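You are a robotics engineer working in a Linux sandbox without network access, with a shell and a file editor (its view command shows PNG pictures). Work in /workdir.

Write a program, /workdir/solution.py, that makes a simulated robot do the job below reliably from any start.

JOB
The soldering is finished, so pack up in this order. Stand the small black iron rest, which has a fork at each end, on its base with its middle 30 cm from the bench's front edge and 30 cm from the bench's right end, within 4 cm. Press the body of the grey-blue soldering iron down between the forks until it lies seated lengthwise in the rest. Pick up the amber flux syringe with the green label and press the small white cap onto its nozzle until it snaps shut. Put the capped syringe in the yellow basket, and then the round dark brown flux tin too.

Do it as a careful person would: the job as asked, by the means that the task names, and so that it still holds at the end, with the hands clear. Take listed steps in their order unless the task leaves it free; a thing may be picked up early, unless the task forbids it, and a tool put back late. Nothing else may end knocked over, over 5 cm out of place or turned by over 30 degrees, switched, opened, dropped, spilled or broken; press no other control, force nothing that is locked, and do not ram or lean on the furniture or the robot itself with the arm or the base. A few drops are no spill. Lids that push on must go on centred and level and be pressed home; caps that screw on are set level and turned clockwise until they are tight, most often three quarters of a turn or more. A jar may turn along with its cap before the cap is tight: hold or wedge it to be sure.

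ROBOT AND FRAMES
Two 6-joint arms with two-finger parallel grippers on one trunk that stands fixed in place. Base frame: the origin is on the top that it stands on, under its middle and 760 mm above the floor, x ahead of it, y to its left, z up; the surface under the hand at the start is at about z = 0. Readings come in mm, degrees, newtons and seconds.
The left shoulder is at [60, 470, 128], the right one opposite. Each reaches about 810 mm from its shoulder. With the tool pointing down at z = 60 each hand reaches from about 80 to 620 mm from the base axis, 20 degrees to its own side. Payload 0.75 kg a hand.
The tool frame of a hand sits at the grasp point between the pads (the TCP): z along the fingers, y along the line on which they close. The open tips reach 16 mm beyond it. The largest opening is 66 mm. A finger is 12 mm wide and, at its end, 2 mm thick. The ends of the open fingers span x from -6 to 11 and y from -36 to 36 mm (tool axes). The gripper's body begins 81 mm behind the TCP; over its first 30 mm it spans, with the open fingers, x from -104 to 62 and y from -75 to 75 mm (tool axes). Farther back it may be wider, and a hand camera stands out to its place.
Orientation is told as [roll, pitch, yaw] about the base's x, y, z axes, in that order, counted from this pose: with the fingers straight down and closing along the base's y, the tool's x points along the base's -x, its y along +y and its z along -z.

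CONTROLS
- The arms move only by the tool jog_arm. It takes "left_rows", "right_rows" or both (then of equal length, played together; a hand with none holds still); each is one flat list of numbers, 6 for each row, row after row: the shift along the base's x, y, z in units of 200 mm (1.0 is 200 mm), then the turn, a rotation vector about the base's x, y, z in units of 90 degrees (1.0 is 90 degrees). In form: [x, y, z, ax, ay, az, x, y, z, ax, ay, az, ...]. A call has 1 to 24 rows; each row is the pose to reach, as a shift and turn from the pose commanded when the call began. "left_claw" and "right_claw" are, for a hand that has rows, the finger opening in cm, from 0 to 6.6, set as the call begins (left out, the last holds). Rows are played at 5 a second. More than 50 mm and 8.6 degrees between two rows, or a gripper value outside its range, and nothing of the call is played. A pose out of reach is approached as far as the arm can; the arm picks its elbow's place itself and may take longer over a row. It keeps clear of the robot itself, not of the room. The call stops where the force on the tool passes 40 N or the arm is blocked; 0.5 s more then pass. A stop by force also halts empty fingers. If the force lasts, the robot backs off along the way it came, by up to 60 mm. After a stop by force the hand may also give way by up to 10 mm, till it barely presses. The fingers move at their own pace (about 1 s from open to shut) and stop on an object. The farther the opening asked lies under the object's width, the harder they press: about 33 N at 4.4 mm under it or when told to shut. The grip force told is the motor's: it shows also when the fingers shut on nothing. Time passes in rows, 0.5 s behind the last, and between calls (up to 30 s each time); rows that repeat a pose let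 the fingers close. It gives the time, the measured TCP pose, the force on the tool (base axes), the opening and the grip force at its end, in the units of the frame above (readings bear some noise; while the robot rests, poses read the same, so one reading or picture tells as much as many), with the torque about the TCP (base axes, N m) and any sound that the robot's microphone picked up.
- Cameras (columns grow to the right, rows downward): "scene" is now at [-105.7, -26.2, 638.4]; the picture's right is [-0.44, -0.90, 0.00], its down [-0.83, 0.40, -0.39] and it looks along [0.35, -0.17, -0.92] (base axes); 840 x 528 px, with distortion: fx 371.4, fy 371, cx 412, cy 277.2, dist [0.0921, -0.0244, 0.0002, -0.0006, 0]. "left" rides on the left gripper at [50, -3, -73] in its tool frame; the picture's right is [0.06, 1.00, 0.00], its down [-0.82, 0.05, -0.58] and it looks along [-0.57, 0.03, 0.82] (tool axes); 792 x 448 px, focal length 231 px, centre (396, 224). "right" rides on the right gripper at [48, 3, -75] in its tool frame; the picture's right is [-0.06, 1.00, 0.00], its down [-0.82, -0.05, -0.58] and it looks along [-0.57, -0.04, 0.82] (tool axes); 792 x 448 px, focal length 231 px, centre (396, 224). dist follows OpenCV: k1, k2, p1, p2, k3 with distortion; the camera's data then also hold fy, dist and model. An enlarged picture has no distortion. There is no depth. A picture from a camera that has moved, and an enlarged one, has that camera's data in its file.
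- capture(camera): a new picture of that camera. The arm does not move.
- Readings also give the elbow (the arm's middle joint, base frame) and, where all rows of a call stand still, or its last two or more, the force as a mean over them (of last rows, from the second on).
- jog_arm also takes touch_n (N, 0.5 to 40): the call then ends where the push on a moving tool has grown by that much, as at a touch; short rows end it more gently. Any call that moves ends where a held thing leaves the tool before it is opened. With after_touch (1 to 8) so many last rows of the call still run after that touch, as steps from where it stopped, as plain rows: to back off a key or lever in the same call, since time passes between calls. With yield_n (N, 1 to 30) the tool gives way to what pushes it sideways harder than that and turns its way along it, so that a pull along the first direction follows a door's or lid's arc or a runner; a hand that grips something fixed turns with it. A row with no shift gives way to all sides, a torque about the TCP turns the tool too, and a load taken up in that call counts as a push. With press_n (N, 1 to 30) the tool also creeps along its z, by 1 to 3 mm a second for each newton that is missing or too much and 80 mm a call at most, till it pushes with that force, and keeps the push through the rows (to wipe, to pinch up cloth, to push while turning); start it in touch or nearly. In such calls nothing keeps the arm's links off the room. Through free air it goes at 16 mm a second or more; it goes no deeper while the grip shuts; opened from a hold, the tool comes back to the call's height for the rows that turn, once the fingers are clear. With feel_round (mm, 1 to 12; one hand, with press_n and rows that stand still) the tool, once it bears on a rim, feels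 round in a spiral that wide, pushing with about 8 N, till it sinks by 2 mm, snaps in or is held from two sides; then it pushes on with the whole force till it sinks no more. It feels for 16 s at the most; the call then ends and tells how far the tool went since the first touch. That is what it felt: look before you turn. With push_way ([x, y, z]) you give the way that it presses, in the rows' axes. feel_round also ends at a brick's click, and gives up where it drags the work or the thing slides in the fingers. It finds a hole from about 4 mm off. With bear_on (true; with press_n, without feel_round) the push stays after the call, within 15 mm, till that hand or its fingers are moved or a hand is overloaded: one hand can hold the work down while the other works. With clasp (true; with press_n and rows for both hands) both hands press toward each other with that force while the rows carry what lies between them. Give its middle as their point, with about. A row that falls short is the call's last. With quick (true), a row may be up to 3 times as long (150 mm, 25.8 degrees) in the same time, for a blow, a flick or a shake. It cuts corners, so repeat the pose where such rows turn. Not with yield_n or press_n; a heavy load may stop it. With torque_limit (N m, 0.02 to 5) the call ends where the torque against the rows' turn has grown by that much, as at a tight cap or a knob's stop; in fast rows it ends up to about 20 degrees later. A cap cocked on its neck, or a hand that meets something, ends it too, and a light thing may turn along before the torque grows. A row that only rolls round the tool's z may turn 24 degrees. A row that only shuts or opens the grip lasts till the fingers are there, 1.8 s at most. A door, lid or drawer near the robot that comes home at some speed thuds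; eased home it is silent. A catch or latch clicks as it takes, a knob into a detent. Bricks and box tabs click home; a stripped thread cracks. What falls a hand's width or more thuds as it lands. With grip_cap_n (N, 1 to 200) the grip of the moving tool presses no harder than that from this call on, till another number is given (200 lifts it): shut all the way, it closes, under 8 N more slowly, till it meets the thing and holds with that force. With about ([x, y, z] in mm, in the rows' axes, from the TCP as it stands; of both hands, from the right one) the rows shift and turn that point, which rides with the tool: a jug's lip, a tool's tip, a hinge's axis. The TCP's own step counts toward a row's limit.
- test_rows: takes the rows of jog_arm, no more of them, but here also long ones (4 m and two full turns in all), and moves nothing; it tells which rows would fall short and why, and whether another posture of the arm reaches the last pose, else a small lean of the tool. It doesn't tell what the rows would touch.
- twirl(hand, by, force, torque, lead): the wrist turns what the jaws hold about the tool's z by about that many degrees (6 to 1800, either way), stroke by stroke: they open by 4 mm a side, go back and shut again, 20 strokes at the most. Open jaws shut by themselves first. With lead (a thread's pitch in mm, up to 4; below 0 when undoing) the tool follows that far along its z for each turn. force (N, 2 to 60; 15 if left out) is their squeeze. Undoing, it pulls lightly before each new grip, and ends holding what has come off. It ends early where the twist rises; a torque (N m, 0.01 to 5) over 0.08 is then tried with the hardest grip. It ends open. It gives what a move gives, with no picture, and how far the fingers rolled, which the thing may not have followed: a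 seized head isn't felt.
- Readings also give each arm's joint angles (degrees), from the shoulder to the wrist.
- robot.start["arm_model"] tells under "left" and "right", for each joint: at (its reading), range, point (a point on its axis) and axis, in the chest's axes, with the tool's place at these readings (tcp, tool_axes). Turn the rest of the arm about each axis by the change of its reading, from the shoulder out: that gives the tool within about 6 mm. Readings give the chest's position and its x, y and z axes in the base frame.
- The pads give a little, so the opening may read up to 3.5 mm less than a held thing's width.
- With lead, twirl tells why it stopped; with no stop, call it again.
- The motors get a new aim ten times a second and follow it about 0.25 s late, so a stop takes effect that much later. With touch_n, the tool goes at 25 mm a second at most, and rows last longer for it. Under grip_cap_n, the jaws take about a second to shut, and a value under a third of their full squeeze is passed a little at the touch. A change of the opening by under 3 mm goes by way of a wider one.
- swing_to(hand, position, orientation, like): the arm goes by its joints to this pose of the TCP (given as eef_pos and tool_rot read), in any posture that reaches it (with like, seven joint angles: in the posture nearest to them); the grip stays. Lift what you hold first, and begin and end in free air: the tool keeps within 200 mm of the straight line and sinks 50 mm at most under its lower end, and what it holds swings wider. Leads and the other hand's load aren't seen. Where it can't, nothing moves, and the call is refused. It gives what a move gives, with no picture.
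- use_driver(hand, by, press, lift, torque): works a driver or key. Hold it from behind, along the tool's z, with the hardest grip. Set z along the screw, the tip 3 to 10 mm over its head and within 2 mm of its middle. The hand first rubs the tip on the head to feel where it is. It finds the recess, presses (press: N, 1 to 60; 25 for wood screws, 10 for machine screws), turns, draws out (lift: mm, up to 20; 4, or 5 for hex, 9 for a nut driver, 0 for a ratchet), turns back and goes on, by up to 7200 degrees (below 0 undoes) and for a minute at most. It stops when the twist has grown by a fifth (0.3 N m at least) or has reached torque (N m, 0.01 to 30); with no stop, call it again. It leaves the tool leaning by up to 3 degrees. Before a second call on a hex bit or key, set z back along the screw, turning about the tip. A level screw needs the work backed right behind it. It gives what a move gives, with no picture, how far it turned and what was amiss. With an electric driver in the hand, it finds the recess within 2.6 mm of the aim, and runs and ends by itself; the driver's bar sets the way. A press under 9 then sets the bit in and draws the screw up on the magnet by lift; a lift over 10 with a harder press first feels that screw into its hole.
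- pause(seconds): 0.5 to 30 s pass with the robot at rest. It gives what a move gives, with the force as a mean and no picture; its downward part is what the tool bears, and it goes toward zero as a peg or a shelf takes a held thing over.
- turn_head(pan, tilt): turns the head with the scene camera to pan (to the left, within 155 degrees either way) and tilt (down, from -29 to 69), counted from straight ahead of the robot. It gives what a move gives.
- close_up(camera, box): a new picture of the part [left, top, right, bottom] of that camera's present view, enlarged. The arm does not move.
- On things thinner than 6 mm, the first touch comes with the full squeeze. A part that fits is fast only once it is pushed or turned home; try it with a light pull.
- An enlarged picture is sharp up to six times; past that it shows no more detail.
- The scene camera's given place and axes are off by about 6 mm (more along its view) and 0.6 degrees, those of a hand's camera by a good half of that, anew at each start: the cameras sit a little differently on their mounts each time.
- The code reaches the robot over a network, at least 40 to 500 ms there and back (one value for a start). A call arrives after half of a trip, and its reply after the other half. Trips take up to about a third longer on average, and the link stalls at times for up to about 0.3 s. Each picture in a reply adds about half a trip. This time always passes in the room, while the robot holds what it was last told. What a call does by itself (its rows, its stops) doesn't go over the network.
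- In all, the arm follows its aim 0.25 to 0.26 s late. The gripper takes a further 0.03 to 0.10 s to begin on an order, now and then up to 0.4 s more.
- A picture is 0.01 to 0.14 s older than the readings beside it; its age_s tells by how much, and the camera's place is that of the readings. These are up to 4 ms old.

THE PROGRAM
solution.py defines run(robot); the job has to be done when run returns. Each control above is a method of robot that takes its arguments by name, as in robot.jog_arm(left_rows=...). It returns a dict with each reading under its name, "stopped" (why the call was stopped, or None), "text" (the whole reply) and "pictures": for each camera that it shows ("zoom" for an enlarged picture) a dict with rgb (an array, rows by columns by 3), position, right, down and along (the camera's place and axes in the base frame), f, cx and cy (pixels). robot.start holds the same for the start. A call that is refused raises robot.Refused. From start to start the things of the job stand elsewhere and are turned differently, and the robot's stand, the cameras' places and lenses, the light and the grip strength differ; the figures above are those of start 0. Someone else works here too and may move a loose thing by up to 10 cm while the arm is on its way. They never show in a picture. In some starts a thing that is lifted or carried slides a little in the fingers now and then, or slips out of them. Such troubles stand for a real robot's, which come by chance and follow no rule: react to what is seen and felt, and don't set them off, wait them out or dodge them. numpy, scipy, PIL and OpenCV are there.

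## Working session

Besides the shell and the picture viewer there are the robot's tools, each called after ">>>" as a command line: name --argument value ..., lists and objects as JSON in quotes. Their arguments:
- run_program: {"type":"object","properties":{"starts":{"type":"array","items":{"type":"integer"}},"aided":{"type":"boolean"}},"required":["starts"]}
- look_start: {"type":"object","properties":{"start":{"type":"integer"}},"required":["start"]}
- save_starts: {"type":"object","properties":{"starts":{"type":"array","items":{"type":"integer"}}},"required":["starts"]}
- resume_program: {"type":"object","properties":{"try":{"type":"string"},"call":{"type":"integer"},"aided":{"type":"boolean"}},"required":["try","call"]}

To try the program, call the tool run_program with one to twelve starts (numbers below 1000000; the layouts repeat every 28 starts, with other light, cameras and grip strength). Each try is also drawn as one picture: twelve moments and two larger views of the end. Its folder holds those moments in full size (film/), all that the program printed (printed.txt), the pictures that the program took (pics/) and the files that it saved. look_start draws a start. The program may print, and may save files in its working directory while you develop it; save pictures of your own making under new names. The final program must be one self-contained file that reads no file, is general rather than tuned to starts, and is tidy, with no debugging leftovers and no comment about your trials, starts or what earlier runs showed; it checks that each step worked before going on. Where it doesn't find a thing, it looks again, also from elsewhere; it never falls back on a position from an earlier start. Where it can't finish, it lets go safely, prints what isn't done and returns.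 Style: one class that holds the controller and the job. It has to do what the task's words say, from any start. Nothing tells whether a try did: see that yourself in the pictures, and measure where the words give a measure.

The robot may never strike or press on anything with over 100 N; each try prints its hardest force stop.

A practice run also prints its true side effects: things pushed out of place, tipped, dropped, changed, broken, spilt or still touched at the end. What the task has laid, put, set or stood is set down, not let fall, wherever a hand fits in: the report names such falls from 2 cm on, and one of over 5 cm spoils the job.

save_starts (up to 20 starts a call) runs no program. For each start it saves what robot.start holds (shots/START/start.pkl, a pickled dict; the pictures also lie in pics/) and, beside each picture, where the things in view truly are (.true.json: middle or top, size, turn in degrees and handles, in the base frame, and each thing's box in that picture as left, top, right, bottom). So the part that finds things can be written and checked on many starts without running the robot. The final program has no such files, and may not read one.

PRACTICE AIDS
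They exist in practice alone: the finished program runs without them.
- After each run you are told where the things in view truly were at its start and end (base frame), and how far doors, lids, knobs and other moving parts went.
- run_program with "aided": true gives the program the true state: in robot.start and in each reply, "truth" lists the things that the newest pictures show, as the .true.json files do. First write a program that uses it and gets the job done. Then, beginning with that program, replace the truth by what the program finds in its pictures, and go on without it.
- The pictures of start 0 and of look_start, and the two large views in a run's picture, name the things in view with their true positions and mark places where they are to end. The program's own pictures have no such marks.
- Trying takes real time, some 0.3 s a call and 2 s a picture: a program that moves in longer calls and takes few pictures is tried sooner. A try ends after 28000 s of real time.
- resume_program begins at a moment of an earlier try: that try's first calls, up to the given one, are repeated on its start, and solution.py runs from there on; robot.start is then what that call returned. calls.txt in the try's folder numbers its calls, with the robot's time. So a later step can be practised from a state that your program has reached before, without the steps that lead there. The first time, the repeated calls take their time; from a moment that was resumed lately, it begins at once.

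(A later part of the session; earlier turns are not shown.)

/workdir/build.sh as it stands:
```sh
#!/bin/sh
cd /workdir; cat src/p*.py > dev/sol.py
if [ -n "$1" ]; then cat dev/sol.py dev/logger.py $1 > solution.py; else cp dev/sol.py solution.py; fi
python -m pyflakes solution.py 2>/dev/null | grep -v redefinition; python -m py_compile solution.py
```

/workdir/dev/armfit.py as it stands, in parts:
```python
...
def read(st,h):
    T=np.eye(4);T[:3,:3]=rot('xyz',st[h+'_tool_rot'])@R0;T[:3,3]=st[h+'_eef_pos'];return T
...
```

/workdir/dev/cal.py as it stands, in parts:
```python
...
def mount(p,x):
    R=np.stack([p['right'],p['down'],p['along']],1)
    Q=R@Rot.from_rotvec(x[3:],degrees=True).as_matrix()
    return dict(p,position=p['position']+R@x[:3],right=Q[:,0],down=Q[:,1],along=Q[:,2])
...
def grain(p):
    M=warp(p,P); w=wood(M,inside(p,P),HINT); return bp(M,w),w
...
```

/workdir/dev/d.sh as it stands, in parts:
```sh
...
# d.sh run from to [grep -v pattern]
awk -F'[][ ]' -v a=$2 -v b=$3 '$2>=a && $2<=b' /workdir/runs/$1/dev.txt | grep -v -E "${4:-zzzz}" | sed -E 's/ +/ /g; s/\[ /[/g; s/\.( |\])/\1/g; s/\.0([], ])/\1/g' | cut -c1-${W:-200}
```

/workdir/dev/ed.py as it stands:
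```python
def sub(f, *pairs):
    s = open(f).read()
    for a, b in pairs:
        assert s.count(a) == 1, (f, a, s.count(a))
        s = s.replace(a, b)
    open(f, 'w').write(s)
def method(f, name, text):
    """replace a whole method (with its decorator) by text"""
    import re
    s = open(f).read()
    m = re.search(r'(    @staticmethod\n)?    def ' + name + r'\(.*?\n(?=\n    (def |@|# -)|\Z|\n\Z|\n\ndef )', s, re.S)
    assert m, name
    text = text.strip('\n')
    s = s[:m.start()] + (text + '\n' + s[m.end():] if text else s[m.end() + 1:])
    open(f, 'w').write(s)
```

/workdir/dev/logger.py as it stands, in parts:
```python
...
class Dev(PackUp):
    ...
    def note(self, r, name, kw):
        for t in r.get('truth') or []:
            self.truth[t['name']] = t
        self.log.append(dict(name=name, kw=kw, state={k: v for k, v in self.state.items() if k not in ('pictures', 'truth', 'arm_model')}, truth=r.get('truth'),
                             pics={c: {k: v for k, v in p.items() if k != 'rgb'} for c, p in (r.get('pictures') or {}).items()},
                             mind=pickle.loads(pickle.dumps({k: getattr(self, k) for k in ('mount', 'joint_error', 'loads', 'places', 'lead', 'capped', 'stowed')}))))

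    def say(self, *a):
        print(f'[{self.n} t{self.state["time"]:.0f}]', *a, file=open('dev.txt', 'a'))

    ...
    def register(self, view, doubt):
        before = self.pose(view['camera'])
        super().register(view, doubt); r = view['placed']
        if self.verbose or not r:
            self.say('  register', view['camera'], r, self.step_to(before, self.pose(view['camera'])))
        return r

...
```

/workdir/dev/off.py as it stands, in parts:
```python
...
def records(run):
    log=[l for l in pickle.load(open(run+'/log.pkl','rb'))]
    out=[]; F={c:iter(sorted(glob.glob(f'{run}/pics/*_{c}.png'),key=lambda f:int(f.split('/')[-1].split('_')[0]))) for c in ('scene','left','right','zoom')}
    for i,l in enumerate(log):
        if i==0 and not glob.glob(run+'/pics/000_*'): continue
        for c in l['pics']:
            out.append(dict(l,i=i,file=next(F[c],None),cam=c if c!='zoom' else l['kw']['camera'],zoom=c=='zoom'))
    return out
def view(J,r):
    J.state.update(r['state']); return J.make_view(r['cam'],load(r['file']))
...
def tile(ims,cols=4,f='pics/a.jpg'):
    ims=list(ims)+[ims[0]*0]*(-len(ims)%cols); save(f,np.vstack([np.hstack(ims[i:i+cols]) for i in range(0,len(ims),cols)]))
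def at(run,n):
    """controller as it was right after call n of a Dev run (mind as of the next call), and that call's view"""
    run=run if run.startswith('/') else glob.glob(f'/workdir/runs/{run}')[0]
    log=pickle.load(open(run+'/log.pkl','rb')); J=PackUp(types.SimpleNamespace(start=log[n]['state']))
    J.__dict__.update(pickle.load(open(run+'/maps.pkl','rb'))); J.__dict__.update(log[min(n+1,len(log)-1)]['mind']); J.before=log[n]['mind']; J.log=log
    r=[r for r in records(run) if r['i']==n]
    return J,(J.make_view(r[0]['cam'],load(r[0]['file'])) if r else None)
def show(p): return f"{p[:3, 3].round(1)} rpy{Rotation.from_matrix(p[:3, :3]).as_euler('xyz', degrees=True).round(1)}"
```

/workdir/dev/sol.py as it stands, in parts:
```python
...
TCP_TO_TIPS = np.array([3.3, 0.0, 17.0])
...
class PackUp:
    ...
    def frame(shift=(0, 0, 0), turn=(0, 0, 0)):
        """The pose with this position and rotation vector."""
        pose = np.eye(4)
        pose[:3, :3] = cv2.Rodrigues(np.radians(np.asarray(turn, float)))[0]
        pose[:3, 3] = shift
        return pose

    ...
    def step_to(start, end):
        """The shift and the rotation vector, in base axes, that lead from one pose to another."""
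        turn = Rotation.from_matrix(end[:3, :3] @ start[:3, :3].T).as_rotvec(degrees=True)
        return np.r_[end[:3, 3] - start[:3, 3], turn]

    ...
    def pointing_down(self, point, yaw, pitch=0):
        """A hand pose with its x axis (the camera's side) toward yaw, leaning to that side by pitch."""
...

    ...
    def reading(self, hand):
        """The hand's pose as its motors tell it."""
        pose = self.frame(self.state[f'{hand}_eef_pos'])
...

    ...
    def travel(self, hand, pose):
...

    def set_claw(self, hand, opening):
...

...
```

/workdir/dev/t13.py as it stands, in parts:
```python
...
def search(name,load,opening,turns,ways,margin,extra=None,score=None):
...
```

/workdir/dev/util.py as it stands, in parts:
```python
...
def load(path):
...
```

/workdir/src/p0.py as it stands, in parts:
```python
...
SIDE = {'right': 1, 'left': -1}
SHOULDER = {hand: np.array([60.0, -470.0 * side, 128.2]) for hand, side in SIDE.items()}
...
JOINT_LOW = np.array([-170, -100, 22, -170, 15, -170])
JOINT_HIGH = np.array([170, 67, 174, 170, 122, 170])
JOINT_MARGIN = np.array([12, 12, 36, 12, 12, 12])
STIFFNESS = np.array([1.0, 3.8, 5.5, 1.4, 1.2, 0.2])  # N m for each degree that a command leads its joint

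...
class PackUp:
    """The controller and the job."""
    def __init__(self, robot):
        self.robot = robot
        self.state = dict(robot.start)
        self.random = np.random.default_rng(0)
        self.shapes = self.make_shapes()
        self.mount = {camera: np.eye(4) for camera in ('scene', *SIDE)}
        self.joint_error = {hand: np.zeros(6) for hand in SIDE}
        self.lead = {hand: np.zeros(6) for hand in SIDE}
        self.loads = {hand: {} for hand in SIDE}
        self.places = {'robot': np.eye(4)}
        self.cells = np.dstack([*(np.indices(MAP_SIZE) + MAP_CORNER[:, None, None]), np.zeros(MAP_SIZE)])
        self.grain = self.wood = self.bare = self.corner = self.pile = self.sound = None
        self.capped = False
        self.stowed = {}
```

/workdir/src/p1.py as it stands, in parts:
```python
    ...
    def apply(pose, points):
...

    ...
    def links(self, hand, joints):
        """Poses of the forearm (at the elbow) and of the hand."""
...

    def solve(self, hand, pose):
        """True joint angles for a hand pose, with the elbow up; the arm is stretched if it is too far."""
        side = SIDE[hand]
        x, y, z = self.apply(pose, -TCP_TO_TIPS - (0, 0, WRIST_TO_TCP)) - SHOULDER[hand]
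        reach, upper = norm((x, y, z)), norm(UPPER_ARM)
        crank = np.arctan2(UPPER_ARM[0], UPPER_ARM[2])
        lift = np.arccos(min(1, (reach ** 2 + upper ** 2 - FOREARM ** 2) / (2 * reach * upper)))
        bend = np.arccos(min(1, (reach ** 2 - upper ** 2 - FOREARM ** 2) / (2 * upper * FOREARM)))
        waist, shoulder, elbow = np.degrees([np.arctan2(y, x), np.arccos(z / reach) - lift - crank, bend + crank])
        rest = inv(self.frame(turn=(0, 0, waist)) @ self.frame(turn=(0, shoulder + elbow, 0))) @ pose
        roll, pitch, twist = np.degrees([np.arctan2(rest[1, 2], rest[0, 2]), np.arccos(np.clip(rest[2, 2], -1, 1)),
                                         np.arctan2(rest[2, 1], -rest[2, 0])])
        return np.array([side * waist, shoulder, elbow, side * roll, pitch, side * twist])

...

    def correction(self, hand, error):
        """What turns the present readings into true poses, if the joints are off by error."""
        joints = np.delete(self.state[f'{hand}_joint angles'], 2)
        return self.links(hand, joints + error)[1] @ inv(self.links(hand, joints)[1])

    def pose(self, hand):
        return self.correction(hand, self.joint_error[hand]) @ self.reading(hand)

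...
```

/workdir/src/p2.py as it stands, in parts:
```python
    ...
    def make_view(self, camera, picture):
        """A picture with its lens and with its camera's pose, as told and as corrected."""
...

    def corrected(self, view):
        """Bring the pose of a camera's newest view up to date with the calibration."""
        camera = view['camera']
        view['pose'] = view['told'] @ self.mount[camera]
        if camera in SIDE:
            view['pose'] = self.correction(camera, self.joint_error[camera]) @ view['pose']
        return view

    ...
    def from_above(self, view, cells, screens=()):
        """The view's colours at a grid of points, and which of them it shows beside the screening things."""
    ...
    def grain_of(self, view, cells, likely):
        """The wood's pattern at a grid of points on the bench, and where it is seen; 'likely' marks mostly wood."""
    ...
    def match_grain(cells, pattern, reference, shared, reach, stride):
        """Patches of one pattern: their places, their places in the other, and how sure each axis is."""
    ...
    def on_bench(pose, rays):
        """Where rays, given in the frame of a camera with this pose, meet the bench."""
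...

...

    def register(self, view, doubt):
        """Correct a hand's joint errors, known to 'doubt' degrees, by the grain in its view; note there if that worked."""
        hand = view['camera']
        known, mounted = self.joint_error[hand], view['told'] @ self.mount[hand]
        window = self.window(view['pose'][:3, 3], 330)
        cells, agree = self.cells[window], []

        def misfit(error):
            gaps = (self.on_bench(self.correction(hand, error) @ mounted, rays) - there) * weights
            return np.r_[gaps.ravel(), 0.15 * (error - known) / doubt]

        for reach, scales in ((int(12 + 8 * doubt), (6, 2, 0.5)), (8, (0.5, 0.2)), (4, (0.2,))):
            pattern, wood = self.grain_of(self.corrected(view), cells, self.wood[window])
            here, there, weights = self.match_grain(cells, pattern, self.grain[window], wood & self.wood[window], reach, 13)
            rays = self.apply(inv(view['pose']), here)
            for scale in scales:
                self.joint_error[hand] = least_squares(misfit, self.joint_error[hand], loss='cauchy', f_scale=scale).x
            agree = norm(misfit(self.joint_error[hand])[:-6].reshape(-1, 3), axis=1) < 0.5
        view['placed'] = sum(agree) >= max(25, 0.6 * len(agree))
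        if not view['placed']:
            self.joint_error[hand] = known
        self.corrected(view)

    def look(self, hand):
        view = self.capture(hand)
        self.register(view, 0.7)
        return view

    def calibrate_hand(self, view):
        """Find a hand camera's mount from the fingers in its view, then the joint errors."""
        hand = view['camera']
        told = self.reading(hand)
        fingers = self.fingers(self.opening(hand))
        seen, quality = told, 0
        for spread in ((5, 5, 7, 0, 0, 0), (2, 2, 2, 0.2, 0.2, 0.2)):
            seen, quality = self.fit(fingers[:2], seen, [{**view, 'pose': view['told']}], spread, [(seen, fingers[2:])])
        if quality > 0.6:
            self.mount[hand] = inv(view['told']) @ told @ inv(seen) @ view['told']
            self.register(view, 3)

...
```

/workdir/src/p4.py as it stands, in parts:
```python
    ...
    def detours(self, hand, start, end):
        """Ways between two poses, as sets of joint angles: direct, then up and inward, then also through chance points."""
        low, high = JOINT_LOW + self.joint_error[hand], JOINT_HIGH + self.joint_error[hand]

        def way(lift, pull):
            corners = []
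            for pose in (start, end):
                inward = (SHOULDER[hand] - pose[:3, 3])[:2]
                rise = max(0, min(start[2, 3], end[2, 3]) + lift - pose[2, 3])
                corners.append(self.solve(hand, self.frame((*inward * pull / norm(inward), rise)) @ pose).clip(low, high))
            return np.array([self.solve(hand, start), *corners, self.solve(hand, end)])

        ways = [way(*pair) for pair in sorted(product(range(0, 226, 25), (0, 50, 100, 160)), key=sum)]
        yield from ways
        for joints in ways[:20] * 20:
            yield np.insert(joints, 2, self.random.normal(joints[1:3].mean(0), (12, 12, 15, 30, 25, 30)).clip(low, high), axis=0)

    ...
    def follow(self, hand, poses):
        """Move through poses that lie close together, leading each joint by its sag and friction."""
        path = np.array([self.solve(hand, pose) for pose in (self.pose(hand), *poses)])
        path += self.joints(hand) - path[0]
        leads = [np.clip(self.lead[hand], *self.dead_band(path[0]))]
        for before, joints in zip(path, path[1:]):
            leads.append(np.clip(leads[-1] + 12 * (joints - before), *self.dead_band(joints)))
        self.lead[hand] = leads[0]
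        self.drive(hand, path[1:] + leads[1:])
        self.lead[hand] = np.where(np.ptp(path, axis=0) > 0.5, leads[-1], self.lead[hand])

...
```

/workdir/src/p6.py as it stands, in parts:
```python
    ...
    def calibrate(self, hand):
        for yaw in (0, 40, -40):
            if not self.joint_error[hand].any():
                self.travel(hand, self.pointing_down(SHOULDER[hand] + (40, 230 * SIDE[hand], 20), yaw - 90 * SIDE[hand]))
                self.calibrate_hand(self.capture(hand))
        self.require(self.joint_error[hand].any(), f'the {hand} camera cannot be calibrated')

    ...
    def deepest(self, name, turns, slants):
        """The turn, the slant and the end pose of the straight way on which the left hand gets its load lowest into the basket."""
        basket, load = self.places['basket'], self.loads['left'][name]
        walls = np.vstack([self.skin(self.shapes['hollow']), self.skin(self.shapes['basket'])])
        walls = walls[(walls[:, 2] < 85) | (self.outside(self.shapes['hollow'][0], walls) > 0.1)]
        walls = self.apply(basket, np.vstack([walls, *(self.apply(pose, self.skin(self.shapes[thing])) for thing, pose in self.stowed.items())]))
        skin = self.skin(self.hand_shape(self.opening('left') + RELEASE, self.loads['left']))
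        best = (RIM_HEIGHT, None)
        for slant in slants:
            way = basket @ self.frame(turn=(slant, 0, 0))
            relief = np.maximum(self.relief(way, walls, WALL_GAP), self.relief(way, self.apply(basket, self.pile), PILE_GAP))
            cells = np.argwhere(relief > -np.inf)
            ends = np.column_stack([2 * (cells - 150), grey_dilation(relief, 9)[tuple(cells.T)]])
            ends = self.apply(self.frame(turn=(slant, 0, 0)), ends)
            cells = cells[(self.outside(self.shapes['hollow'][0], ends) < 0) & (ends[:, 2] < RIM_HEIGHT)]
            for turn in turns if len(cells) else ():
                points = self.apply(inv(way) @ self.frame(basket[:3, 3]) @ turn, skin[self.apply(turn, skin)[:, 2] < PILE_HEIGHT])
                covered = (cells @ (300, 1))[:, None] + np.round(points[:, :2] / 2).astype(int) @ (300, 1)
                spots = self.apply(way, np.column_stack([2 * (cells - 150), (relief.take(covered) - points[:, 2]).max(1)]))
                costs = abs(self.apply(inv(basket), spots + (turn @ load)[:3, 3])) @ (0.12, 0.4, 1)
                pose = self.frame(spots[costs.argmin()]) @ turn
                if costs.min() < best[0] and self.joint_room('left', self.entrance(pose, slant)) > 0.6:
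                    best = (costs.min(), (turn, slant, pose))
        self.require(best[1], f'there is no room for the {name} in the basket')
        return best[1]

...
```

```bash
cd /workdir && tail -n +3 runs/020_start0/dev.txt | grep -v "every row is in reach" | sed -E 's/ +/ /g; s/\[ /[/g; s/\.( |\])/\1/g; s/\.0([], ])/\1/g; s/\[1 t2\] //' | cut -c1-330 | head -40; echo; grep "every row" runs/020_start0/dev.txt | tail -n +2| sed -E 's/ +/ /g; s/\[ /[/g; s/\.( |\])/\1/g; s/\.0([], ])/\1/g; s/\[1 t2\] //' | grep -E "\] (1?[0-9]) \[" | cut -c1-90 | head -30
```

```text
1 tin [188 -50 2] rpy[180 0 33] 30 [73 25 97 -0 59 -140] right hand would fall short: row 5, 6, 7 (row 5: joint 6 at its end (1 is at the shoulder); short by 13 mm and 43 degrees; another posture of the arm reaches the last pose)
1 tin [188 -50 2] rpy[180 15 48] 30 [70 34 82 6 78 -159] right hand would fall short: row 4, 5, 6, 7 (row 4: joint 6 at its end (1 is at the shoulder); short by 16 mm and 65 degrees; another posture of the arm reaches the last pose)
1 tin [188 -50 2] rpy[180 -15 63] 30 [75 17 111 -5 37 -165] right hand would fall short: row 4, 5, 6, 7 (row 4: joint 6 at its end (1 is at the shoulder); short by 13 mm and 50 degrees; another posture of the arm reaches the last pose)
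2 iron [82.2 -328 3 ] rpy[180 0 166] 10 [80 -26 159 -0 47 94] right hand would fall short: row 6, 7 (row 6: the arm would meet the robot's body; short by 27 mm and 0 degrees; no clear posture reaches the last pose from here; it does with the tool turned by [-15, 4, 0] degrees about the base axes)
2 iron [82.2 -328 3 ] rpy[180 0 -14] 10 [82 -26 159 0 47 -84] right hand would fall short: row 6, 7 (row 6: the arm would meet the robot's body; short by 24 mm and 0 degrees; no clear posture reaches the last pose from here; it does with the tool turned by [-13, -8, 0] degrees about the base axes)
2 iron [82.2 -328 3 ] rpy[180 15 166] 7 [101 -21 157 -17 52 127] right hand would fall short: row 6, 7 (row 6: the arm would meet the robot's body; short by 31 mm and 0 degrees; no clear posture reaches the last pose from here; it does with the tool turned by [-14, 3, -4] degrees about the base axes)
2 iron [82.2 -328 3 ] rpy[180 15 -14] 4 [60 -23 158 19 50 -119] right hand would fall short: row 6, 7 (row 6: the arm would meet the robot's body; short by 20 mm and 0 degrees; no clear posture reaches the last pose from here; it does with the tool turned by [-12, -8, 3] degrees about the base axes)
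2 iron [82.2 -328 3 ] rpy[180 -15 166] 4 [58 -22 158 19 50 59] right hand would fall short: row 6, 7 (row 6: the arm would meet the robot's body; short by 24 mm and 0 degrees; no clear posture reaches the last pose from here; it does with the tool turned by [-14, 4, 4] degrees about the base axes)
2 iron [82.2 -328 3 ] rpy[180 -15 -14] 7 [103 -20 157 -17 51 -51] right hand would fall short: row 6, 7 (row 6: the arm would meet the robot's body; short by 28 mm and 0 degrees; no clear posture reaches the last pose from here; it does with the tool turned by [-13, -8, -3] degrees about the base axes)
2 tin [4 -117 2] rpy[180 0 35] 7 [99 12 117 -0 51 -116] right hand would fall short: row 5, 6, 7 (row 5: joint 6 at its end (1 is at the shoulder); short by 21 mm and 66 degrees; another posture of the arm reaches the last pose)
2 tin [4 -117 2] rpy[180 -15 65] 30 [105 7 127 -17 36 -127] right hand would fall short: row 4, 5, 6, 7 (row 4: joint 6 at its end (1 is at the shoulder); short by 22 mm and 70 degrees; another posture of the arm reaches the last pose)
5 iron [-105.2 -359 3 ] rpy[180 0 14] 8 [147 -13 149 -0 44 -47] right hand would fall short: row 5, 6, 7 (row 5: joint 6 at its end (1 is at the shoulder); short by 37 mm and 127 degrees; no clear posture reaches the last pose from here; it does with the tool turned by [-8, -13, 0] degrees about the base axes)
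5 iron [-105.2 -359 3 ] rpy[-180 0 -166] 9 [145 -14 149 0 45 131] right hand would fall short: row 6, 7 (row 6: the arm would meet the robot's body; short by 19 mm and 0 degrees; no clear posture reaches the last pose from here; it does with the tool turned by [-15, -4, 0] degrees about the base axes)
5 iron [-105.2 -359 3 ] rpy[180 15 14] 12 [133 -18 155 22 38 -78] right hand would fall short: row 5, 6, 7 (row 5: joint 6 at its end (1 is at the shoulder); short by 35 mm and 119 degrees; no clear posture reaches the last pose from here; it does with the tool turned by [-7, -13, 3] degrees about the base axes)
5 iron [-105.2 -359 3 ] rpy[-180 15 -166] 4 [156 -5 142 -11 56 149] right hand would fall short: row 6, 7 (row 6: the arm would meet the robot's body; short by 20 mm and 0 degrees; no clear posture reaches the last pose from here; it does with the tool turned by [-14, -3, -4] degrees about the base axes)
5 iron [-105.2 -359 3 ] rpy[180 -15 14] 4 [157 -4 141 -11 55 -30] right hand would fall short: row 5, 6, 7 (row 5: joint 6 at its end (1 is at the shoulder); short by 39 mm and 133 degrees; no clear posture reaches the last pose from here; it does with the tool turned by [-14, -4, -4] degrees about the base axes)
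5 iron [-105.2 -359 3 ] rpy[-180 -15 -166] 12 [131 -19 156 22 38 100] right hand would fall short: row 6, 7 (row 6: the arm would meet the robot's body; short by 12 mm and 0 degrees; no clear posture reaches the last pose from here; it does with the tool turned by [-14, -4, 4] degrees about the base axes)
5 tin [-93 -105 2] rpy[180 0 -66] 16 [113 19 106 0 55 -1] right hand would fall short: row 5, 6, 7 (row 5: the arm would meet the robot's body; short by 87 mm and 16 degrees; another posture of the arm reaches the last pose)
5 tin [-93 -105 2] rpy[180 0 9] 29 [113 19 107 0 54 -76] right hand would fall short: row 5, 6, 7 (row 5: the arm would meet the robot's body; short by 112 mm and 297 degrees; another posture of the arm reaches the last pose)
5 tin [-93 -105 2] rpy[180 0 84] 27 [113 18 108 -0 54 -151] right hand would fall short: row 4, 5, 6, 7 (row 4: joint 6 at its end (1 is at the shoulder); short by 25 mm and 66 degrees; another posture of the arm reaches the last pose)
5 tin [-93 -105 2] rpy[180 15 159] 23 [118 25 98 -11 69 144] right hand would fall short: row 5, 6, 7 (row 5: the arm would meet the robot's body; short by 60 mm and 3 degrees; another posture of the arm reaches the last pose)
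5 tin [-93 -105 2] rpy[180 15 24] 12 [105 20 106 18 57 -109] right hand would fall short: row 5, 6, 7 (row 5: joint 6 at its end (1 is at the shoulder); short by 33 mm and 85 degrees; another posture of the arm reaches the last pose)
5 tin [-93 -105 2] rpy[180 -15 -36] 9 [117 27 94 -7 72 -24] right hand would fall short: row 4, 5, 6, 7 (row 4: the arm would meet the robot's body; short by 7 mm and 2 degrees; another posture of the arm reaches the last pose)
5 tin [-93 -105 2] rpy[180 -15 39] 30 [121 18 111 -19 51 -86] right hand would fall short: row 5 (row 5: the arm would meet the robot's body; short by 111 mm and 282 degrees; another posture of the arm reaches the last pose)
8 tin [130 -64 2] rpy[180 0 16] 30 [81 21 103 -0 56 -115] right hand would fall short: row 5, 6, 7 (row 5: joint 6 at its end (1 is at the shoulder); short by 19 mm and 67 degrees; another posture of the arm reaches the last pose)
8 tin [130 -64 2] rpy[180 15 31] 30 [75 27 94 11 70 -141] right hand would fall short: row 5, 6, 7 (row 5: joint 6 at its end (1 is at the shoulder); short by 14 mm and 50 degrees; another posture of the arm reaches the last pose)
8 tin [130 -64 2] rpy[180 -15 46] 16 [85 15 115 -15 39 -130] right hand would fall short: row 5, 6, 7 (row 5: joint 6 at its end (1 is at the shoulder); short by 12 mm and 41 degrees; another posture of the arm reaches the last pose)
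11 iron [-78.8 -289.6 3 ] rpy[180 -15 118] 12 [131 -18 155 -7 28 -161] right hand would fall short: row 4, 5, 6, 7 (row 4: joint 6 at its end (1 is at the shoulder); short by 15 mm and 48 degrees; no clear posture reaches the last pose from here; it does with the tool turned by [-5, -14, -3] degrees about the base axes)
14 iron [100.6 -340.1 3 ] rpy[180 0 -172] 5 [71 -27 160 0 48 63] right hand would fall short: row 6, 7 (row 6: the arm would meet the robot's body; short by 35 mm and 0 degrees; no clear posture reaches the last pose from here; it does with the tool turned by [-30, -4, 0] degrees about the base axes)
14 iron [100.6 -340.1 3 ] rpy[180 0 8] 4 [74 -28 160 -0 48 -114] right hand would fall short: row 5, 6, 7 (row 5: joint 6 at its end (1 is at the shoulder); short by 10 mm and 68 degrees; no clear posture reaches the last pose from here; it does with the tool turned by [-30, -4, 0] degrees about the base axes)
14 iron [100.6 -340.1 3 ] rpy[180 15 8] 7 [56 -19 155 14 54 -141] right hand would fall short: row 5, 6, 7 (row 5: joint 6 at its end (1 is at the shoulder); short by 9 mm and 57 degrees; no clear posture reaches the last pose from here; it does with the tool turned by [-29, -4, 8] degrees about the base axes)
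14 iron [100.6 -340.1 3 ] rpy[180 -15 -172] 8 [54 -18 155 13 54 37] right hand would fall short: row 6, 7 (row 6: the arm would meet the robot's body; short by 30 mm and 0 degrees; no clear posture reaches the last pose from here; it does with the tool turned by [-29, -4, 7] degrees about the base axes)
14 tin [100 39 2] rpy[180 15 11] 22 [80 42 68 14 76 -115] right hand would fall short: row 5, 6, 7 (row 5: joint 6 at its end (1 is at the shoulder); short by 27 mm and 76 degrees; another posture of the arm reaches the last pose)
17 iron [-86.7 -326.3 3 ] rpy[180 0 77] 30 [136 -13 148 -0 44 -121] right hand would fall short: row 4, 5, 6, 7 (row 4: joint 6 at its end (1 is at the shoulder); short by 26 mm and 87 degrees; another posture of the arm reaches the last pose)
17 iron [-86.7 -326.3 3 ] rpy[180 15 77] 30 [125 -5 142 14 54 -141] right hand would fall short: row 4, 5, 6, 7 (row 4: joint 6 at its end (1 is at the shoulder); short by 25 mm and 84 degrees; another posture of the arm reaches the last pose)
17 iron [-86.7 -326.3 3 ] rpy[-180 15 -103] 11 [150 -15 152 -22 41 90] right hand would fall short: row 7 (row 7: the arm would meet the robot's body; short by 11 mm and 0 degrees; no clear posture reaches the last pose from here; it does with the tool turned by [-3, -14, -4] degrees about the base axes)
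17 iron [-86.7 -326.3 3 ] rpy[180 -15 77] 12 [152 -15 153 -23 41 -88] right hand would fall short: row 4, 5, 6, 7 (row 4: joint 6 at its end (1 is at the shoulder); short by 27 mm and 91 degrees; no clear posture reaches the last pose from here; it does with the tool turned by [-13, -8, -3] degrees about the base axes)
17 tin [-90 -126 2] rpy[-180 0 -91] 13 [113 16 111 0 53 24] right hand would fall short: row 5, 6, 7 (row 5: the arm would meet the robot's body; short by 47 mm and 7 degrees; another posture of the arm reaches the last pose)
17 tin [-90 -126 2] rpy[180 0 59] 30 [114 15 113 -0 52 -125] right hand would fall short: row 4, 5, 6, 7 (row 4: joint 6 at its end (1 is at the shoulder); short by 31 mm and 85 degrees; another posture of the arm reaches the last pose)
17 tin [-90 -126 2] rpy[180 15 74] 13 [109 23 102 9 68 -149] right hand would fall short: row 4, 5, 6, 7 (row 4: joint 6 at its end (1 is at the shoulder); short by 27 mm and 73 degrees; another posture of the arm reaches the last pose)

1 tin [188 -50 2] rpy[180 -15 -12] 15 [81 26 97 -17 59 -78] every row is in reach
2 tin [4 -117 2] rpy[180 0 170] 5 [99 12 117 -0 51 109] every row is in reach
2 tin [4 -117 2] rpy[-180 0 -115] 15 [99 13 116 0 51 34] every row is in reach
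2 tin [4 -117 2] rpy[180 0 -40] 9 [99 13 116 0 51 -41] every row is in reach
2 tin [4 -117 2] rpy[-180 15 -175] 7 [107 15 115 -18 55 113] every row is in reach
2 tin [4 -117 2] rpy[180 15 -100] 16 [102 6 128 -10 33 30] every row is in reach
2 tin [4 -117 2] rpy[180 15 -25] 9 [91 9 123 20 43 -78] every row is in reach
2 tin [4 -117 2] rpy[180 15 125] 6 [102 21 105 -6 68 160] every row is in reach
2 tin [4 -117 2] rpy[180 -15 -10] 5 [107 17 111 -15 60 -54] every row is in reach
4 tin [34 91 2] rpy[180 -15 -168] 5 [87 54 45 15 85 73] every row is in reach
5 tin [-93 -105 2] rpy[180 -15 174] 11 [105 16 114 19 47 98] every row is in reach
8 iron [61.2 -306.6 3 ] rpy[180 0 -18] 14 [91 -21 155 0 46 -71] every row is in reach
8 iron [61.2 -306.6 3 ] rpy[180 0 162] 13 [88 -21 155 -0 46 106] every row is in reach
8 iron [61.2 -306.6 3 ] rpy[180 15 -18] 11 [71 -21 157 21 46 -106] every row is in reach
8 iron [61.2 -306.6 3 ] rpy[180 15 162] 19 [105 -15 152 -16 52 134] every row is in reach
8 iron [61.2 -306.6 3 ] rpy[180 -15 162] 11 [68 -21 157 21 46 71] every row is in reach
8 tin [130 -64 2] rpy[180 0 -44] 15 [81 21 103 0 56 -55] every row is in reach
8 tin [130 -64 2] rpy[180 15 106] 17 [83 29 90 -6 74 159] every row is in reach
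8 tin [130 -64 2] rpy[180 15 -179] 16 [88 21 105 -18 55 97] every row is in reach
8 tin [130 -64 2] rpy[180 -15 -89] 15 [82 31 87 -3 76 -9] every row is in reach
13 tin [56 81 2] rpy[-180 0 -102] 4 [90 48 55 0 77 12] every row is in reach
13 tin [56 81 2] rpy[-180 -15 -147] 18 [86 58 37 12 94 52] every row is in reach
14 tin [100 39 2] rpy[180 0 -4] 5 [86 38 74 0 69 -90] every row is in reach
14 tin [100 39 2] rpy[-180 0 -139] 9 [85 38 73 0 69 44] every row is in reach
14 tin [100 39 2] rpy[-180 -15 -109] 18 [84 52 49 3 94 13] every row is in reach
17 tin [-90 -126 2] rpy[180 0 -151] 15 [113 15 112 0 53 84] every row is in reach
17 tin [-90 -126 2] rpy[180 15 -1] 17 [106 13 117 20 47 -86] every row is in reach
20 tin [-46 -128 2] rpy[180 0 -160] 17 [107 13 116 0 51 87] every row is in reach
20 tin [-46 -128 2] rpy[180 0 -10] 18 [108 13 116 0 51 -62] every row is in reach
20 tin [-46 -128 2] rpy[180 15 140] 14 [111 20 106 -8 67 155] every row is in reach
```

```bash
cd /workdir && cat > dev/e4.py <<'E'


def main(J):
    import re
    J.verbose = False
    J.places['basket'] = J.frame((2000, 0, 0)); J.pile = np.zeros((1, 3))
    xs = range(-160, 261, 30)
    J.say(list(xs))
    for yaw in (180, 225, 270, 315, 360):
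        J.travel('right', J.pointing_down((60, -250, 100), yaw))
        for opening, lean in ((40, 0), (26, 0), (0, 0), (26, 10), (26, 20)):
            if yaw in (225, 315, 360) and (opening, lean) != (26, 0): continue
            J.set_claw('right', opening)
            out = []
            for x in xs:
                poses = [J.reading('right')] + [J.frame((x, y, z), (-lean, 0, 0)) @ J.pointing_down((0, 0, 0), yaw) for y, z in ((-250, 3), (-450, 3))]
                st, *en = [x @ J.frame(-TCP_TO_TIPS) for x in poses]
                rows = np.array([J.step_to(st, e) for e in en]) / (200, 200, 200, 90, 90, 90)
                t = J.robot.test_rows(right_rows=rows.ravel().tolist())['text']
                m = re.search(r'\(row (\d): (.*?); short by (\d+)', t)
                out.append(f"{-450 + int(m[3])}{'' if 'body' in m[2] else 'j'}{'' if m[1] == '2' else '!'}" if m else 'ok')
            J.say('R', yaw, opening, lean, ' '.join(out))
E
./build.sh dev/e4.py
```

```text
(no output)
```

>>> run_program --starts '[0]' --aided true

```text
start 0: the program ran to its end; ended at 85 s after 213 calls; force stops 0; side effects: none; picture: runs/021_start0/film.png
truly, at the start (base frame, mm): soldering iron rest middle [365.0, -118.0, 14.0], turned 167.0 degrees; cordless soldering iron middle [32.0, -224.0, 9.0], turned 97.0 degrees; iron rest top [359.0, -117.0, 18.0], turned 167.0 degrees; flux syringe middle [121.0, -166.0, 9.0], turned -81.0 degrees; yellow basket middle [275.0, 120.0, 47.0], turned -90.0 degrees; burnt flux tin middle [115.0, 11.0, 5.0], turned -12.0 degrees; yellow tester screwdriver middle [408.0, 471.0, 9.0], turned 40.0 degrees; green precision screwdriver middle [475.0, 421.0, 10.0], turned -6.0 degrees; power bank button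 middle [364.0, -395.0, 19.0], slid to -0.0 (shut 0.0, open 2.0); charging board middle [280.0, -370.0, 3.0], turned -90.0 degrees; yellow precision screwdriver middle [471.0, 465.0, 10.0], turned -156.0 degrees; black SIM tray middle [461.0, 480.0, 3.0], turned 118.0 degrees; thin grey flex strip middle [470.0, 400.0, 3.0], turned -16.0 degrees; blue rear housing middle [426.0, 590.0, 10.0], turned 48.0 degrees; silver SIM tray middle [512.0, 437.0, 3.0], turned -134.0 degrees; volume key middle [517.0, 508.0, 3.0], turned 86.0 degrees
truly, at the end (base frame, mm): soldering iron rest middle [365.0, -118.0, 14.0], turned 167.0 degrees; cordless soldering iron middle [32.0, -224.0, 9.0], turned 97.0 degrees; iron rest top [359.0, -117.0, 18.0], turned 167.0 degrees; flux syringe middle [121.0, -166.0, 9.0], turned -81.0 degrees; yellow basket middle [275.0, 120.0, 47.0], turned -90.0 degrees; burnt flux tin middle [115.0, 11.0, 5.0], turned -12.0 degrees; soldering iron power button middle [41.0, -291.0, 18.0], slid to -0.0 (shut 0.0, open 2.0); syringe cap middle [220.0, -100.0, 6.0], turned -90.0 degrees; yellow tester screwdriver middle [408.0, 471.0, 9.0], turned 40.0 degrees; green precision screwdriver middle [475.0, 421.0, 10.0], turned -6.0 degrees; yellow precision screwdriver middle [471.0, 465.0, 10.0], turned -156.0 degrees; black SIM tray middle [461.0, 480.0, 3.0], turned 118.0 degrees; charging board middle [280.0, -370.0, 3.0], turned -90.0 degrees; thin grey flex strip middle [470.0, 400.0, 3.0], turned -16.0 degrees; blue rear housing middle [426.0, 590.0, 10.0], turned 48.0 degrees; silver SIM tray middle [512.0, 437.0, 3.0], turned -134.0 degrees
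truly, parts that move: power bank button slides from 0 (shut) to 2 (open) mm: -0 at the start, -0 to -0 on the way, -0 at the end; soldering iron power button slides from 0 (shut) to 2 (open) mm: -0 at the start, -0 to -0 on the way, -0 at the end
```

```bash
cd /workdir && grep -v -E "claw|travel" runs/021_start0/dev.txt | cut -c1-200
```

```text
[0 t0] [-160, -130, -100, -70, -40, -10, 20, 50, 80, 110, 140, 170, 200, 230, 260]
[2 t6] R 180 40 0 -350 -331 -328 -330 -327 -316 -312 -310 -313 -325 -329 -344 ok ok ok
[3 t11] R 180 26 0 -351 -331 -330 -331 -327 -324 -319 -318 -321 -333 -336 -352 ok ok ok
[4 t16] R 180 0 0 -353 -333 -330 -331 -329 -329 -330 -328 -330 -342 -350 -366 ok ok ok
[5 t21] R 180 26 10 -387 -376 -376 -376 -356 -336 -333 -332 -333 -346 -349 -364 ok ok ok
[6 t26] R 180 26 20 -400 -387 -386 -387 -369 -348 -344 -344 -347 -356 -361 -377 ok ok ok
[8 t34] R 225 26 0 -349 -345 -354 -345 -345 -332 -319 -319 -330 -335 -353 -384 -413 ok ok
[10 t43] R 270 40 0 -381 -359 -351 -354 -345 -335 -335 -336 -334 -339 -349 -353 -375 ok ok
[11 t48] R 270 26 0 -384 -360 -353 -354 -350 -336 -336 -336 -335 -342 -350 -358 -386 ok ok
[12 t54] R 270 0 0 -390 -361 -352 -356 -355 -341 -336 -335 -336 -350 -352 -366 ok ok ok
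[13 t60] R 270 26 10 -395 -389 -392 -391 -362 -348 -348 -347 -346 -353 -361 -369 -397 ok ok
[14 t65] R 270 26 20 -407 -401 -402 -402 -373 -361 -359 -361 -359 -366 -372 -380 -409 -445 ok
[16 t73] R 315 26 0 -408 -376 -359 -357 -359 -347 -322 -313 -318 -327 -335 -358 -387 ok ok
[18 t81] R 360 26 0 -376 -362 -360 -345 -329 -324 -318 -316 -318 -330 -333 -345 -407 ok ok
[18 t81] cpu 1.122871684
```

```bash
cd /workdir
cat > dev/x.py <<'E'
from ed import *
sub('src/p0.py',
 ("STIFFNESS =", "# How far an arm's model may be off: six joint angles, three shifts of its base and two tilts.\nARM_DOUBT = np.array([1.5, 0.7, 0.7, 4, 1.5, 3, 5, 5, 3, 0.4, 0.4])\nSTIFFNESS ="),
 ("        self.joint_error = {hand: np.zeros(6) for hand in SIDE}\n", "        self.arm_error = {hand: np.zeros_like(ARM_DOUBT) for hand in SIDE}\n        self.arm_covariance = {hand: np.diag(ARM_DOUBT ** 2) for hand in SIDE}\n"))
method('src/p1.py','joint_room','''
    def base_error(self, hand, error):
        return self.frame(SHOULDER[hand] + error[6:9], (*error[9:], 0)) @ self.frame(-SHOULDER[hand])

    def motors(self, hand, pose):
        """The joint readings at which a hand truly has a pose."""
        return self.solve(hand, inv(self.base_error(hand, self.arm_error[hand])) @ pose) - self.arm_error[hand][:6]

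    def joint_room(self, hand, pose):
        """How much of its usual margin the tightest joint has left at a pose."""
        joints = self.motors(hand, pose)
        return min(((joints - JOINT_LOW) / JOINT_MARGIN).min(), (JOINT_HIGH - joints).min() / JOINT_MARGIN.min())
''')
method('src/p1.py','correction','''
    def correction(self, hand, error):
        """What turns the present readings into true poses, if the arm's model has this error."""
        joints = np.delete(self.state[f'{hand}_joint angles'], 2)
        return self.base_error(hand, error) @ self.links(hand, joints + error[:6])[1] @ inv(self.links(hand, joints)[1])
''')
sub('src/p1.py',('"""True joint angles for','"""Joint angles for'))
sub('src/p2.py',("self.correction(camera, self.joint_error[camera])","self.correction(camera, self.arm_error[camera])"),
 ("self.register(view, 0.7)","self.register(view)"),("self.register(view, 3)","self.register(view)"),("then the joint errors","then the arm's errors"))
method('src/p2.py','register','''
    def register(self, view):
        """Correct an arm's model by the grain in its hand's view, as a Kalman filter; note in the view if that worked."""
        hand = view['camera']
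        known, mounted = self.arm_error[hand], view['told'] @ self.mount[hand]
        prior = np.linalg.cholesky(inv(self.arm_covariance[hand] + np.diag(0.08 * ARM_DOUBT) ** 2)).T
        window = self.window(view['pose'][:3, 3], 330)
        cells = self.cells[window]

        def gaps(error):
            return (self.on_bench(self.correction(hand, error) @ mounted, rays) - there) * weights

        def misfit(error, scale):
            off = gaps(error)
            off /= 0.3 * np.hypot(1, norm(off, axis=1, keepdims=True) / scale)
            return np.r_[off.ravel(), prior @ (error - known)]

        for reach, scales in ((36, (20, 6, 2)), (8, (1,)), (4, (0.5,))):
            pattern, wood = self.grain_of(self.corrected(view), cells, self.wood[window])
            here, there, weights = self.match_grain(cells, pattern, self.grain[window], wood & self.wood[window], reach, 13)
            rays = self.apply(inv(view['pose']), here)
            for scale in scales:
                solution = least_squares(misfit, self.arm_error[hand], args=(scale,))
                self.arm_error[hand] = solution.x
        view['placed'] = sum(norm(gaps(solution.x), axis=1) < 0.5) >= max(25, 0.6 * len(rays))
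        if view['placed']:
            self.arm_covariance[hand] = inv(solution.jac.T @ solution.jac)
        else:
            self.arm_error[hand] = known
        self.corrected(view)
''')
sub('src/p4.py',("JOINT_LOW + self.joint_error[hand], JOINT_HIGH + self.joint_error[hand]","np.array([JOINT_LOW, JOINT_HIGH]) + self.arm_error[hand][:6]"),
 ("path = np.array([self.solve(hand, pose) for","path = np.array([self.motors(hand, pose) for"))
s=open('src/p6.py').read().replace('joint_error','arm_error'); open('src/p6.py','w').write(s)
sub('dev/logger.py',("'joint_error'","'arm_error', 'arm_covariance'"),("register(self, view, doubt)","register(self, view)"),("register(view, doubt)","register(view)"))
E
python dev/x.py; ./build.sh
cat > dev/t22.py <<'E'
from off import *
from multiprocessing import Pool
def one(run):
    cv2.setNumThreads(1); out=[]; J,_=at(run,30); log=J.log; D={d['n']:d for d in pickle.load(open('dev/regs.pkl','rb'))[run]}; dd=[]
    for r in records('/workdir/runs/'+run):
        if r['cam']=='scene' or r['zoom'] or r['name']!='capture': continue
        n=r['i']; h=r['cam']; J.state=dict(log[n]['state']); J.__dict__.update(log[min(n+1,len(log)-1)]['mind'])
        if n>240 or (n>110 and '5' in run): break
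        v=J.make_view(h,load(r['file'])); last=[]; b=J.pose(h)
        def m(*a):
            x=PackUp.match_grain(*a); last[:]=x; return x
        J.match_grain=m; t=time.time(); J.register(v); e=J.step_to(b,J.pose(h))
        out.append(f"{n}{h[0]}:{norm(e[:3]):.1f}"+('' if v['placed'] else 'X')+(f'({len(last[0])})' if len(last[0])<100 else ''))
        if n in D: dd.append(J.step_to(D[n]['true'],J.pose(h)))
    return run+' '+' '.join(out)+f'\n {time.time()-t:.1f}s {np.sqrt(np.mean(np.square(dd),0))} {abs(np.array(dd)).max(0)}\n'+str([e.round(1) for e in J.arm_error.values()])
for r in Pool(2).map(one,['019_start0','019_start2','019_start5','019_start11']): print(r)
E
OMP_NUM_THREADS=1 python dev/t22.py
```

```text
multiprocessing.pool.RemoteTraceback: 
"""
Traceback (most recent call last):
  File "/workdir/dev/t22.py", line 9, in one
    v=J.make_view(h,load(r['file'])); last=[]; b=J.pose(h)
                                                 ~~~~~~^^^
  File "/workdir/dev/sol.py", line 284, in pose
    return self.correction(hand, self.joint_error[hand]) @ self.reading(hand)
           ~~~~~~~~~~~~~~~^^^^^^^^^^^^^^^^^^^^^^^^^^^^^^
  File "/workdir/dev/sol.py", line 281, in correction
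    return self.base_error(hand, error) @ self.links(hand, joints + error[:6])[1] @ inv(self.links(hand, joints)[1])
           ~~~~~~~~~~~~~~~^^^^^^^^^^^^^
  File "/workdir/dev/sol.py", line 258, in base_error
    return self.frame(SHOULDER[hand] + error[6:9], (*error[9:], 0)) @ self.frame(-SHOULDER[hand])
                      ~~~~~~~~~~~~~~~^~~~~~~~~~~~
ValueError: operands could not be broadcast together with shapes (3,) (0,) 
"""

The above exception was the direct cause of the following exception:

Traceback (most recent call last):
  File "/workdir/dev/t22.py", line 16, in <module>
    for r in Pool(2).map(one,['019_start0','019_start2','019_start5','019_start11']): print(r)
             ~~~~~~~~~~~^^^^^^^^^^^^^^^^^^^^^^^^^^^^^^^^^^^^^^^^^^^^^^^^^^^^^^^^^^^^
ValueError: operands could not be broadcast together with shapes (3,) (0,) 
```

```bash
cd /workdir && sed -i 's/joint_error/arm_error/g' src/p*.py && ./build.sh && OMP_NUM_THREADS=1 python dev/t22.py 2>&1 | tail -14
```

```text
019_start0 27l:8.2 29l:1.3 32r:6.7 35r:0.0X(32) 37r:0.0X(26) 41r:0.0X(27) 43r:2.2(82) 50r:0.3 54r:2.0 56r:0.6 60r:0.3(73) 64r:2.3 66r:0.4 73r:0.5 79l:1.4 81l:0.4 85l:0.7 89l:2.0(70) 96r:2.3 98r:0.4(67) 102r:0.5(64) 106r:2.0 108r:0.3 110l:0.3(63) 123l:1.3 127l:0.6(67) 129l:0.1(59) 136l:0.4 141l:2.1 143l:0.3 147l:0.4 149l:0.3 156l:0.3 162r:3.0 164r:0.1 169r:0.3 173r:1.2 176l:1.9 189l:2.7(60) 195l:0.3(29) 197l:1.0(38)
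 0.2s [0.09 0.1  0.11 0.05 0.1  0.01] [0.3  0.28 0.38 0.2  0.41 0.03]
[array([-0.8, -0.1, -0.7,  2.4,  0.5, -1. ,  1. , -3.9, -0.6,  0.4,  0.6]), array([ 1. , -0. ,  0.1, -3. , -0.6, -0.7,  0.3, -2.9, -0.8,  0.2, -0.2])]
019_start2 27l:15.1 29l:3.9 32r:11.7 36r:2.8(89) 38r:0.4(63) 44r:0.3(68) 46r:0.0X(25) 53r:0.6(69) 56r:1.8 74r:0.7 76r:0.3(95) 80r:0.3(88) 84r:1.2(54) 89r:0.5(45) 97r:0.4(48) 103l:3.5 105l:0.4 109l:0.5 114l:1.5(38) 123r:1.0 126r:0.4 131r:0.3 136r:1.1 138r:0.4 140l:0.4(38) 153l:1.0 157l:0.6(59) 159l:0.4(56) 166l:0.6 170r:1.1 172r:0.5 177r:0.5 181r:2.4 185l:0.9 194l:0.9(94) 198l:0.2(55) 200l:0.6(56)
 0.3s [0.17 0.21 0.34 0.09 0.08 0.02] [0.67 0.62 1.51 0.37 0.27 0.05]
[array([ 2.3, -0.1,  0.1, -5.1, -1.4,  5.4,  0.2,  2.6,  0.3, -0.4, -0.3]), array([ 1.3, -0.3,  0.2, -4.4,  0.8, -0.2,  5.2, -4.1,  1.1,  0. ,  0.2])]
019_start5 27l:6.5 29l:1.4(85) 32r:4.4 36r:2.2 38r:0.5(91) 44r:0.4(73) 63r:0.3(90) 65r:0.3(67) 71r:0.2(62) 73r:0.0X(30) 81r:0.0X(49) 86r:1.8(92) 88r:0.7(68) 107r:0.3(88)
 0.3s [0.13 0.31 0.22 0.07 0.05 0.03] [0.34 0.84 0.56 0.14 0.13 0.06]
[array([-0.4,  0.1,  0.2,  1.6, -1. , -4.4, -0.4, -2.5, -0. ,  0.1, -0.3]), array([-0.9,  0.1, -0.2,  3.6,  0.6, -1.5,  6.1,  5.4,  1.6, -0. ,  0.2])]
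019_start11 30l:11.7 32l:0.7 35r:14.4 38r:2.9 41r:0.3 46r:0.3(59) 48r:0.6 58r:0.3 61r:1.5 63r:0.4 67r:0.4 69r:0.3 72r:0.3 79r:0.4 83r:0.5 85r:0.5 92r:0.7 95r:1.2(84) 98l:6.4 126r:0.0X(38) 129l:2.0(85) 156r:0.0X(38) 159l:0.2(56) 184r:0.0X(36) 188l:0.3(45) 214r:0.0X 218l:1.0(78) 227l:1.4 234r:1.2 236r:0.2 240r:0.2
 0.4s [0.06 0.18 0.09 0.07 0.11 0.03] [0.21 0.71 0.36 0.17 0.39 0.15]
[array([ 1.9,  0.2, -0.3, -5.5,  0.6,  2.5,  1.9,  4.5, -1.1, -0.2,  0.1]), array([-0.5, -0.1,  0.6,  0.7, -2.8,  1.4, -7.2, -0.1,  2.8,  0.4, -0.4])]
```

```bash
cd /workdir && python - <<'E'
import sys; sys.path.insert(0,'dev')
from ed import *
sub('src/p2.py',("((36, (20, 6, 2)), (8, (1,)), (4, (0.5,)))","((14, (6, 2)) if known.any() else (40, (20, 6, 2)), (6, (1,)), (4, (0.5,)))"))
E
./build.sh; OMP_NUM_THREADS=1 python dev/t22.py 2>&1 | grep -o -E "019_start[0-9]+|[0-9]+[lr]:0.0X[(0-9)]*" | tr '\n' ' '
cat > dev/t23.py <<'E'
from off import *
ims=[]
for run in ('019_start0','019_start2','019_start5','019_start11'):
    J,v=at(run,10); rgb,sh=J.from_above(v,J.cells); rgb=rgb*sh[...,None]; rgb[J.wood]=rgb[J.wood]*.6+(0,100,0)
    ims.append(cv2.resize(rgb[::-1,::-1].astype(np.uint8),None,fx=.55,fy=.55,interpolation=cv2.INTER_AREA)); print(show(J.corner))
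tile(ims,2)
E
python dev/t23.py
```

```text
019_start0 35r:0.0X(32) 37r:0.0X(26) 41r:0.0X(27) 019_start2 46r:0.0X(25) 019_start5 73r:0.0X(30) 81r:0.0X(50) 019_start11 126r:0.0X(37) 156r:0.0X(39) 184r:0.0X(36) 214r:0.0X [ -63. -521.    0.] rpy[0. 0. 0.]
[ -63. -572.    0.] rpy[0. 0. 0.]
[-159. -620.    0.] rpy[0. 0. 0.]
[-162. -410.    0.] rpy[0. 0. 0.]
```

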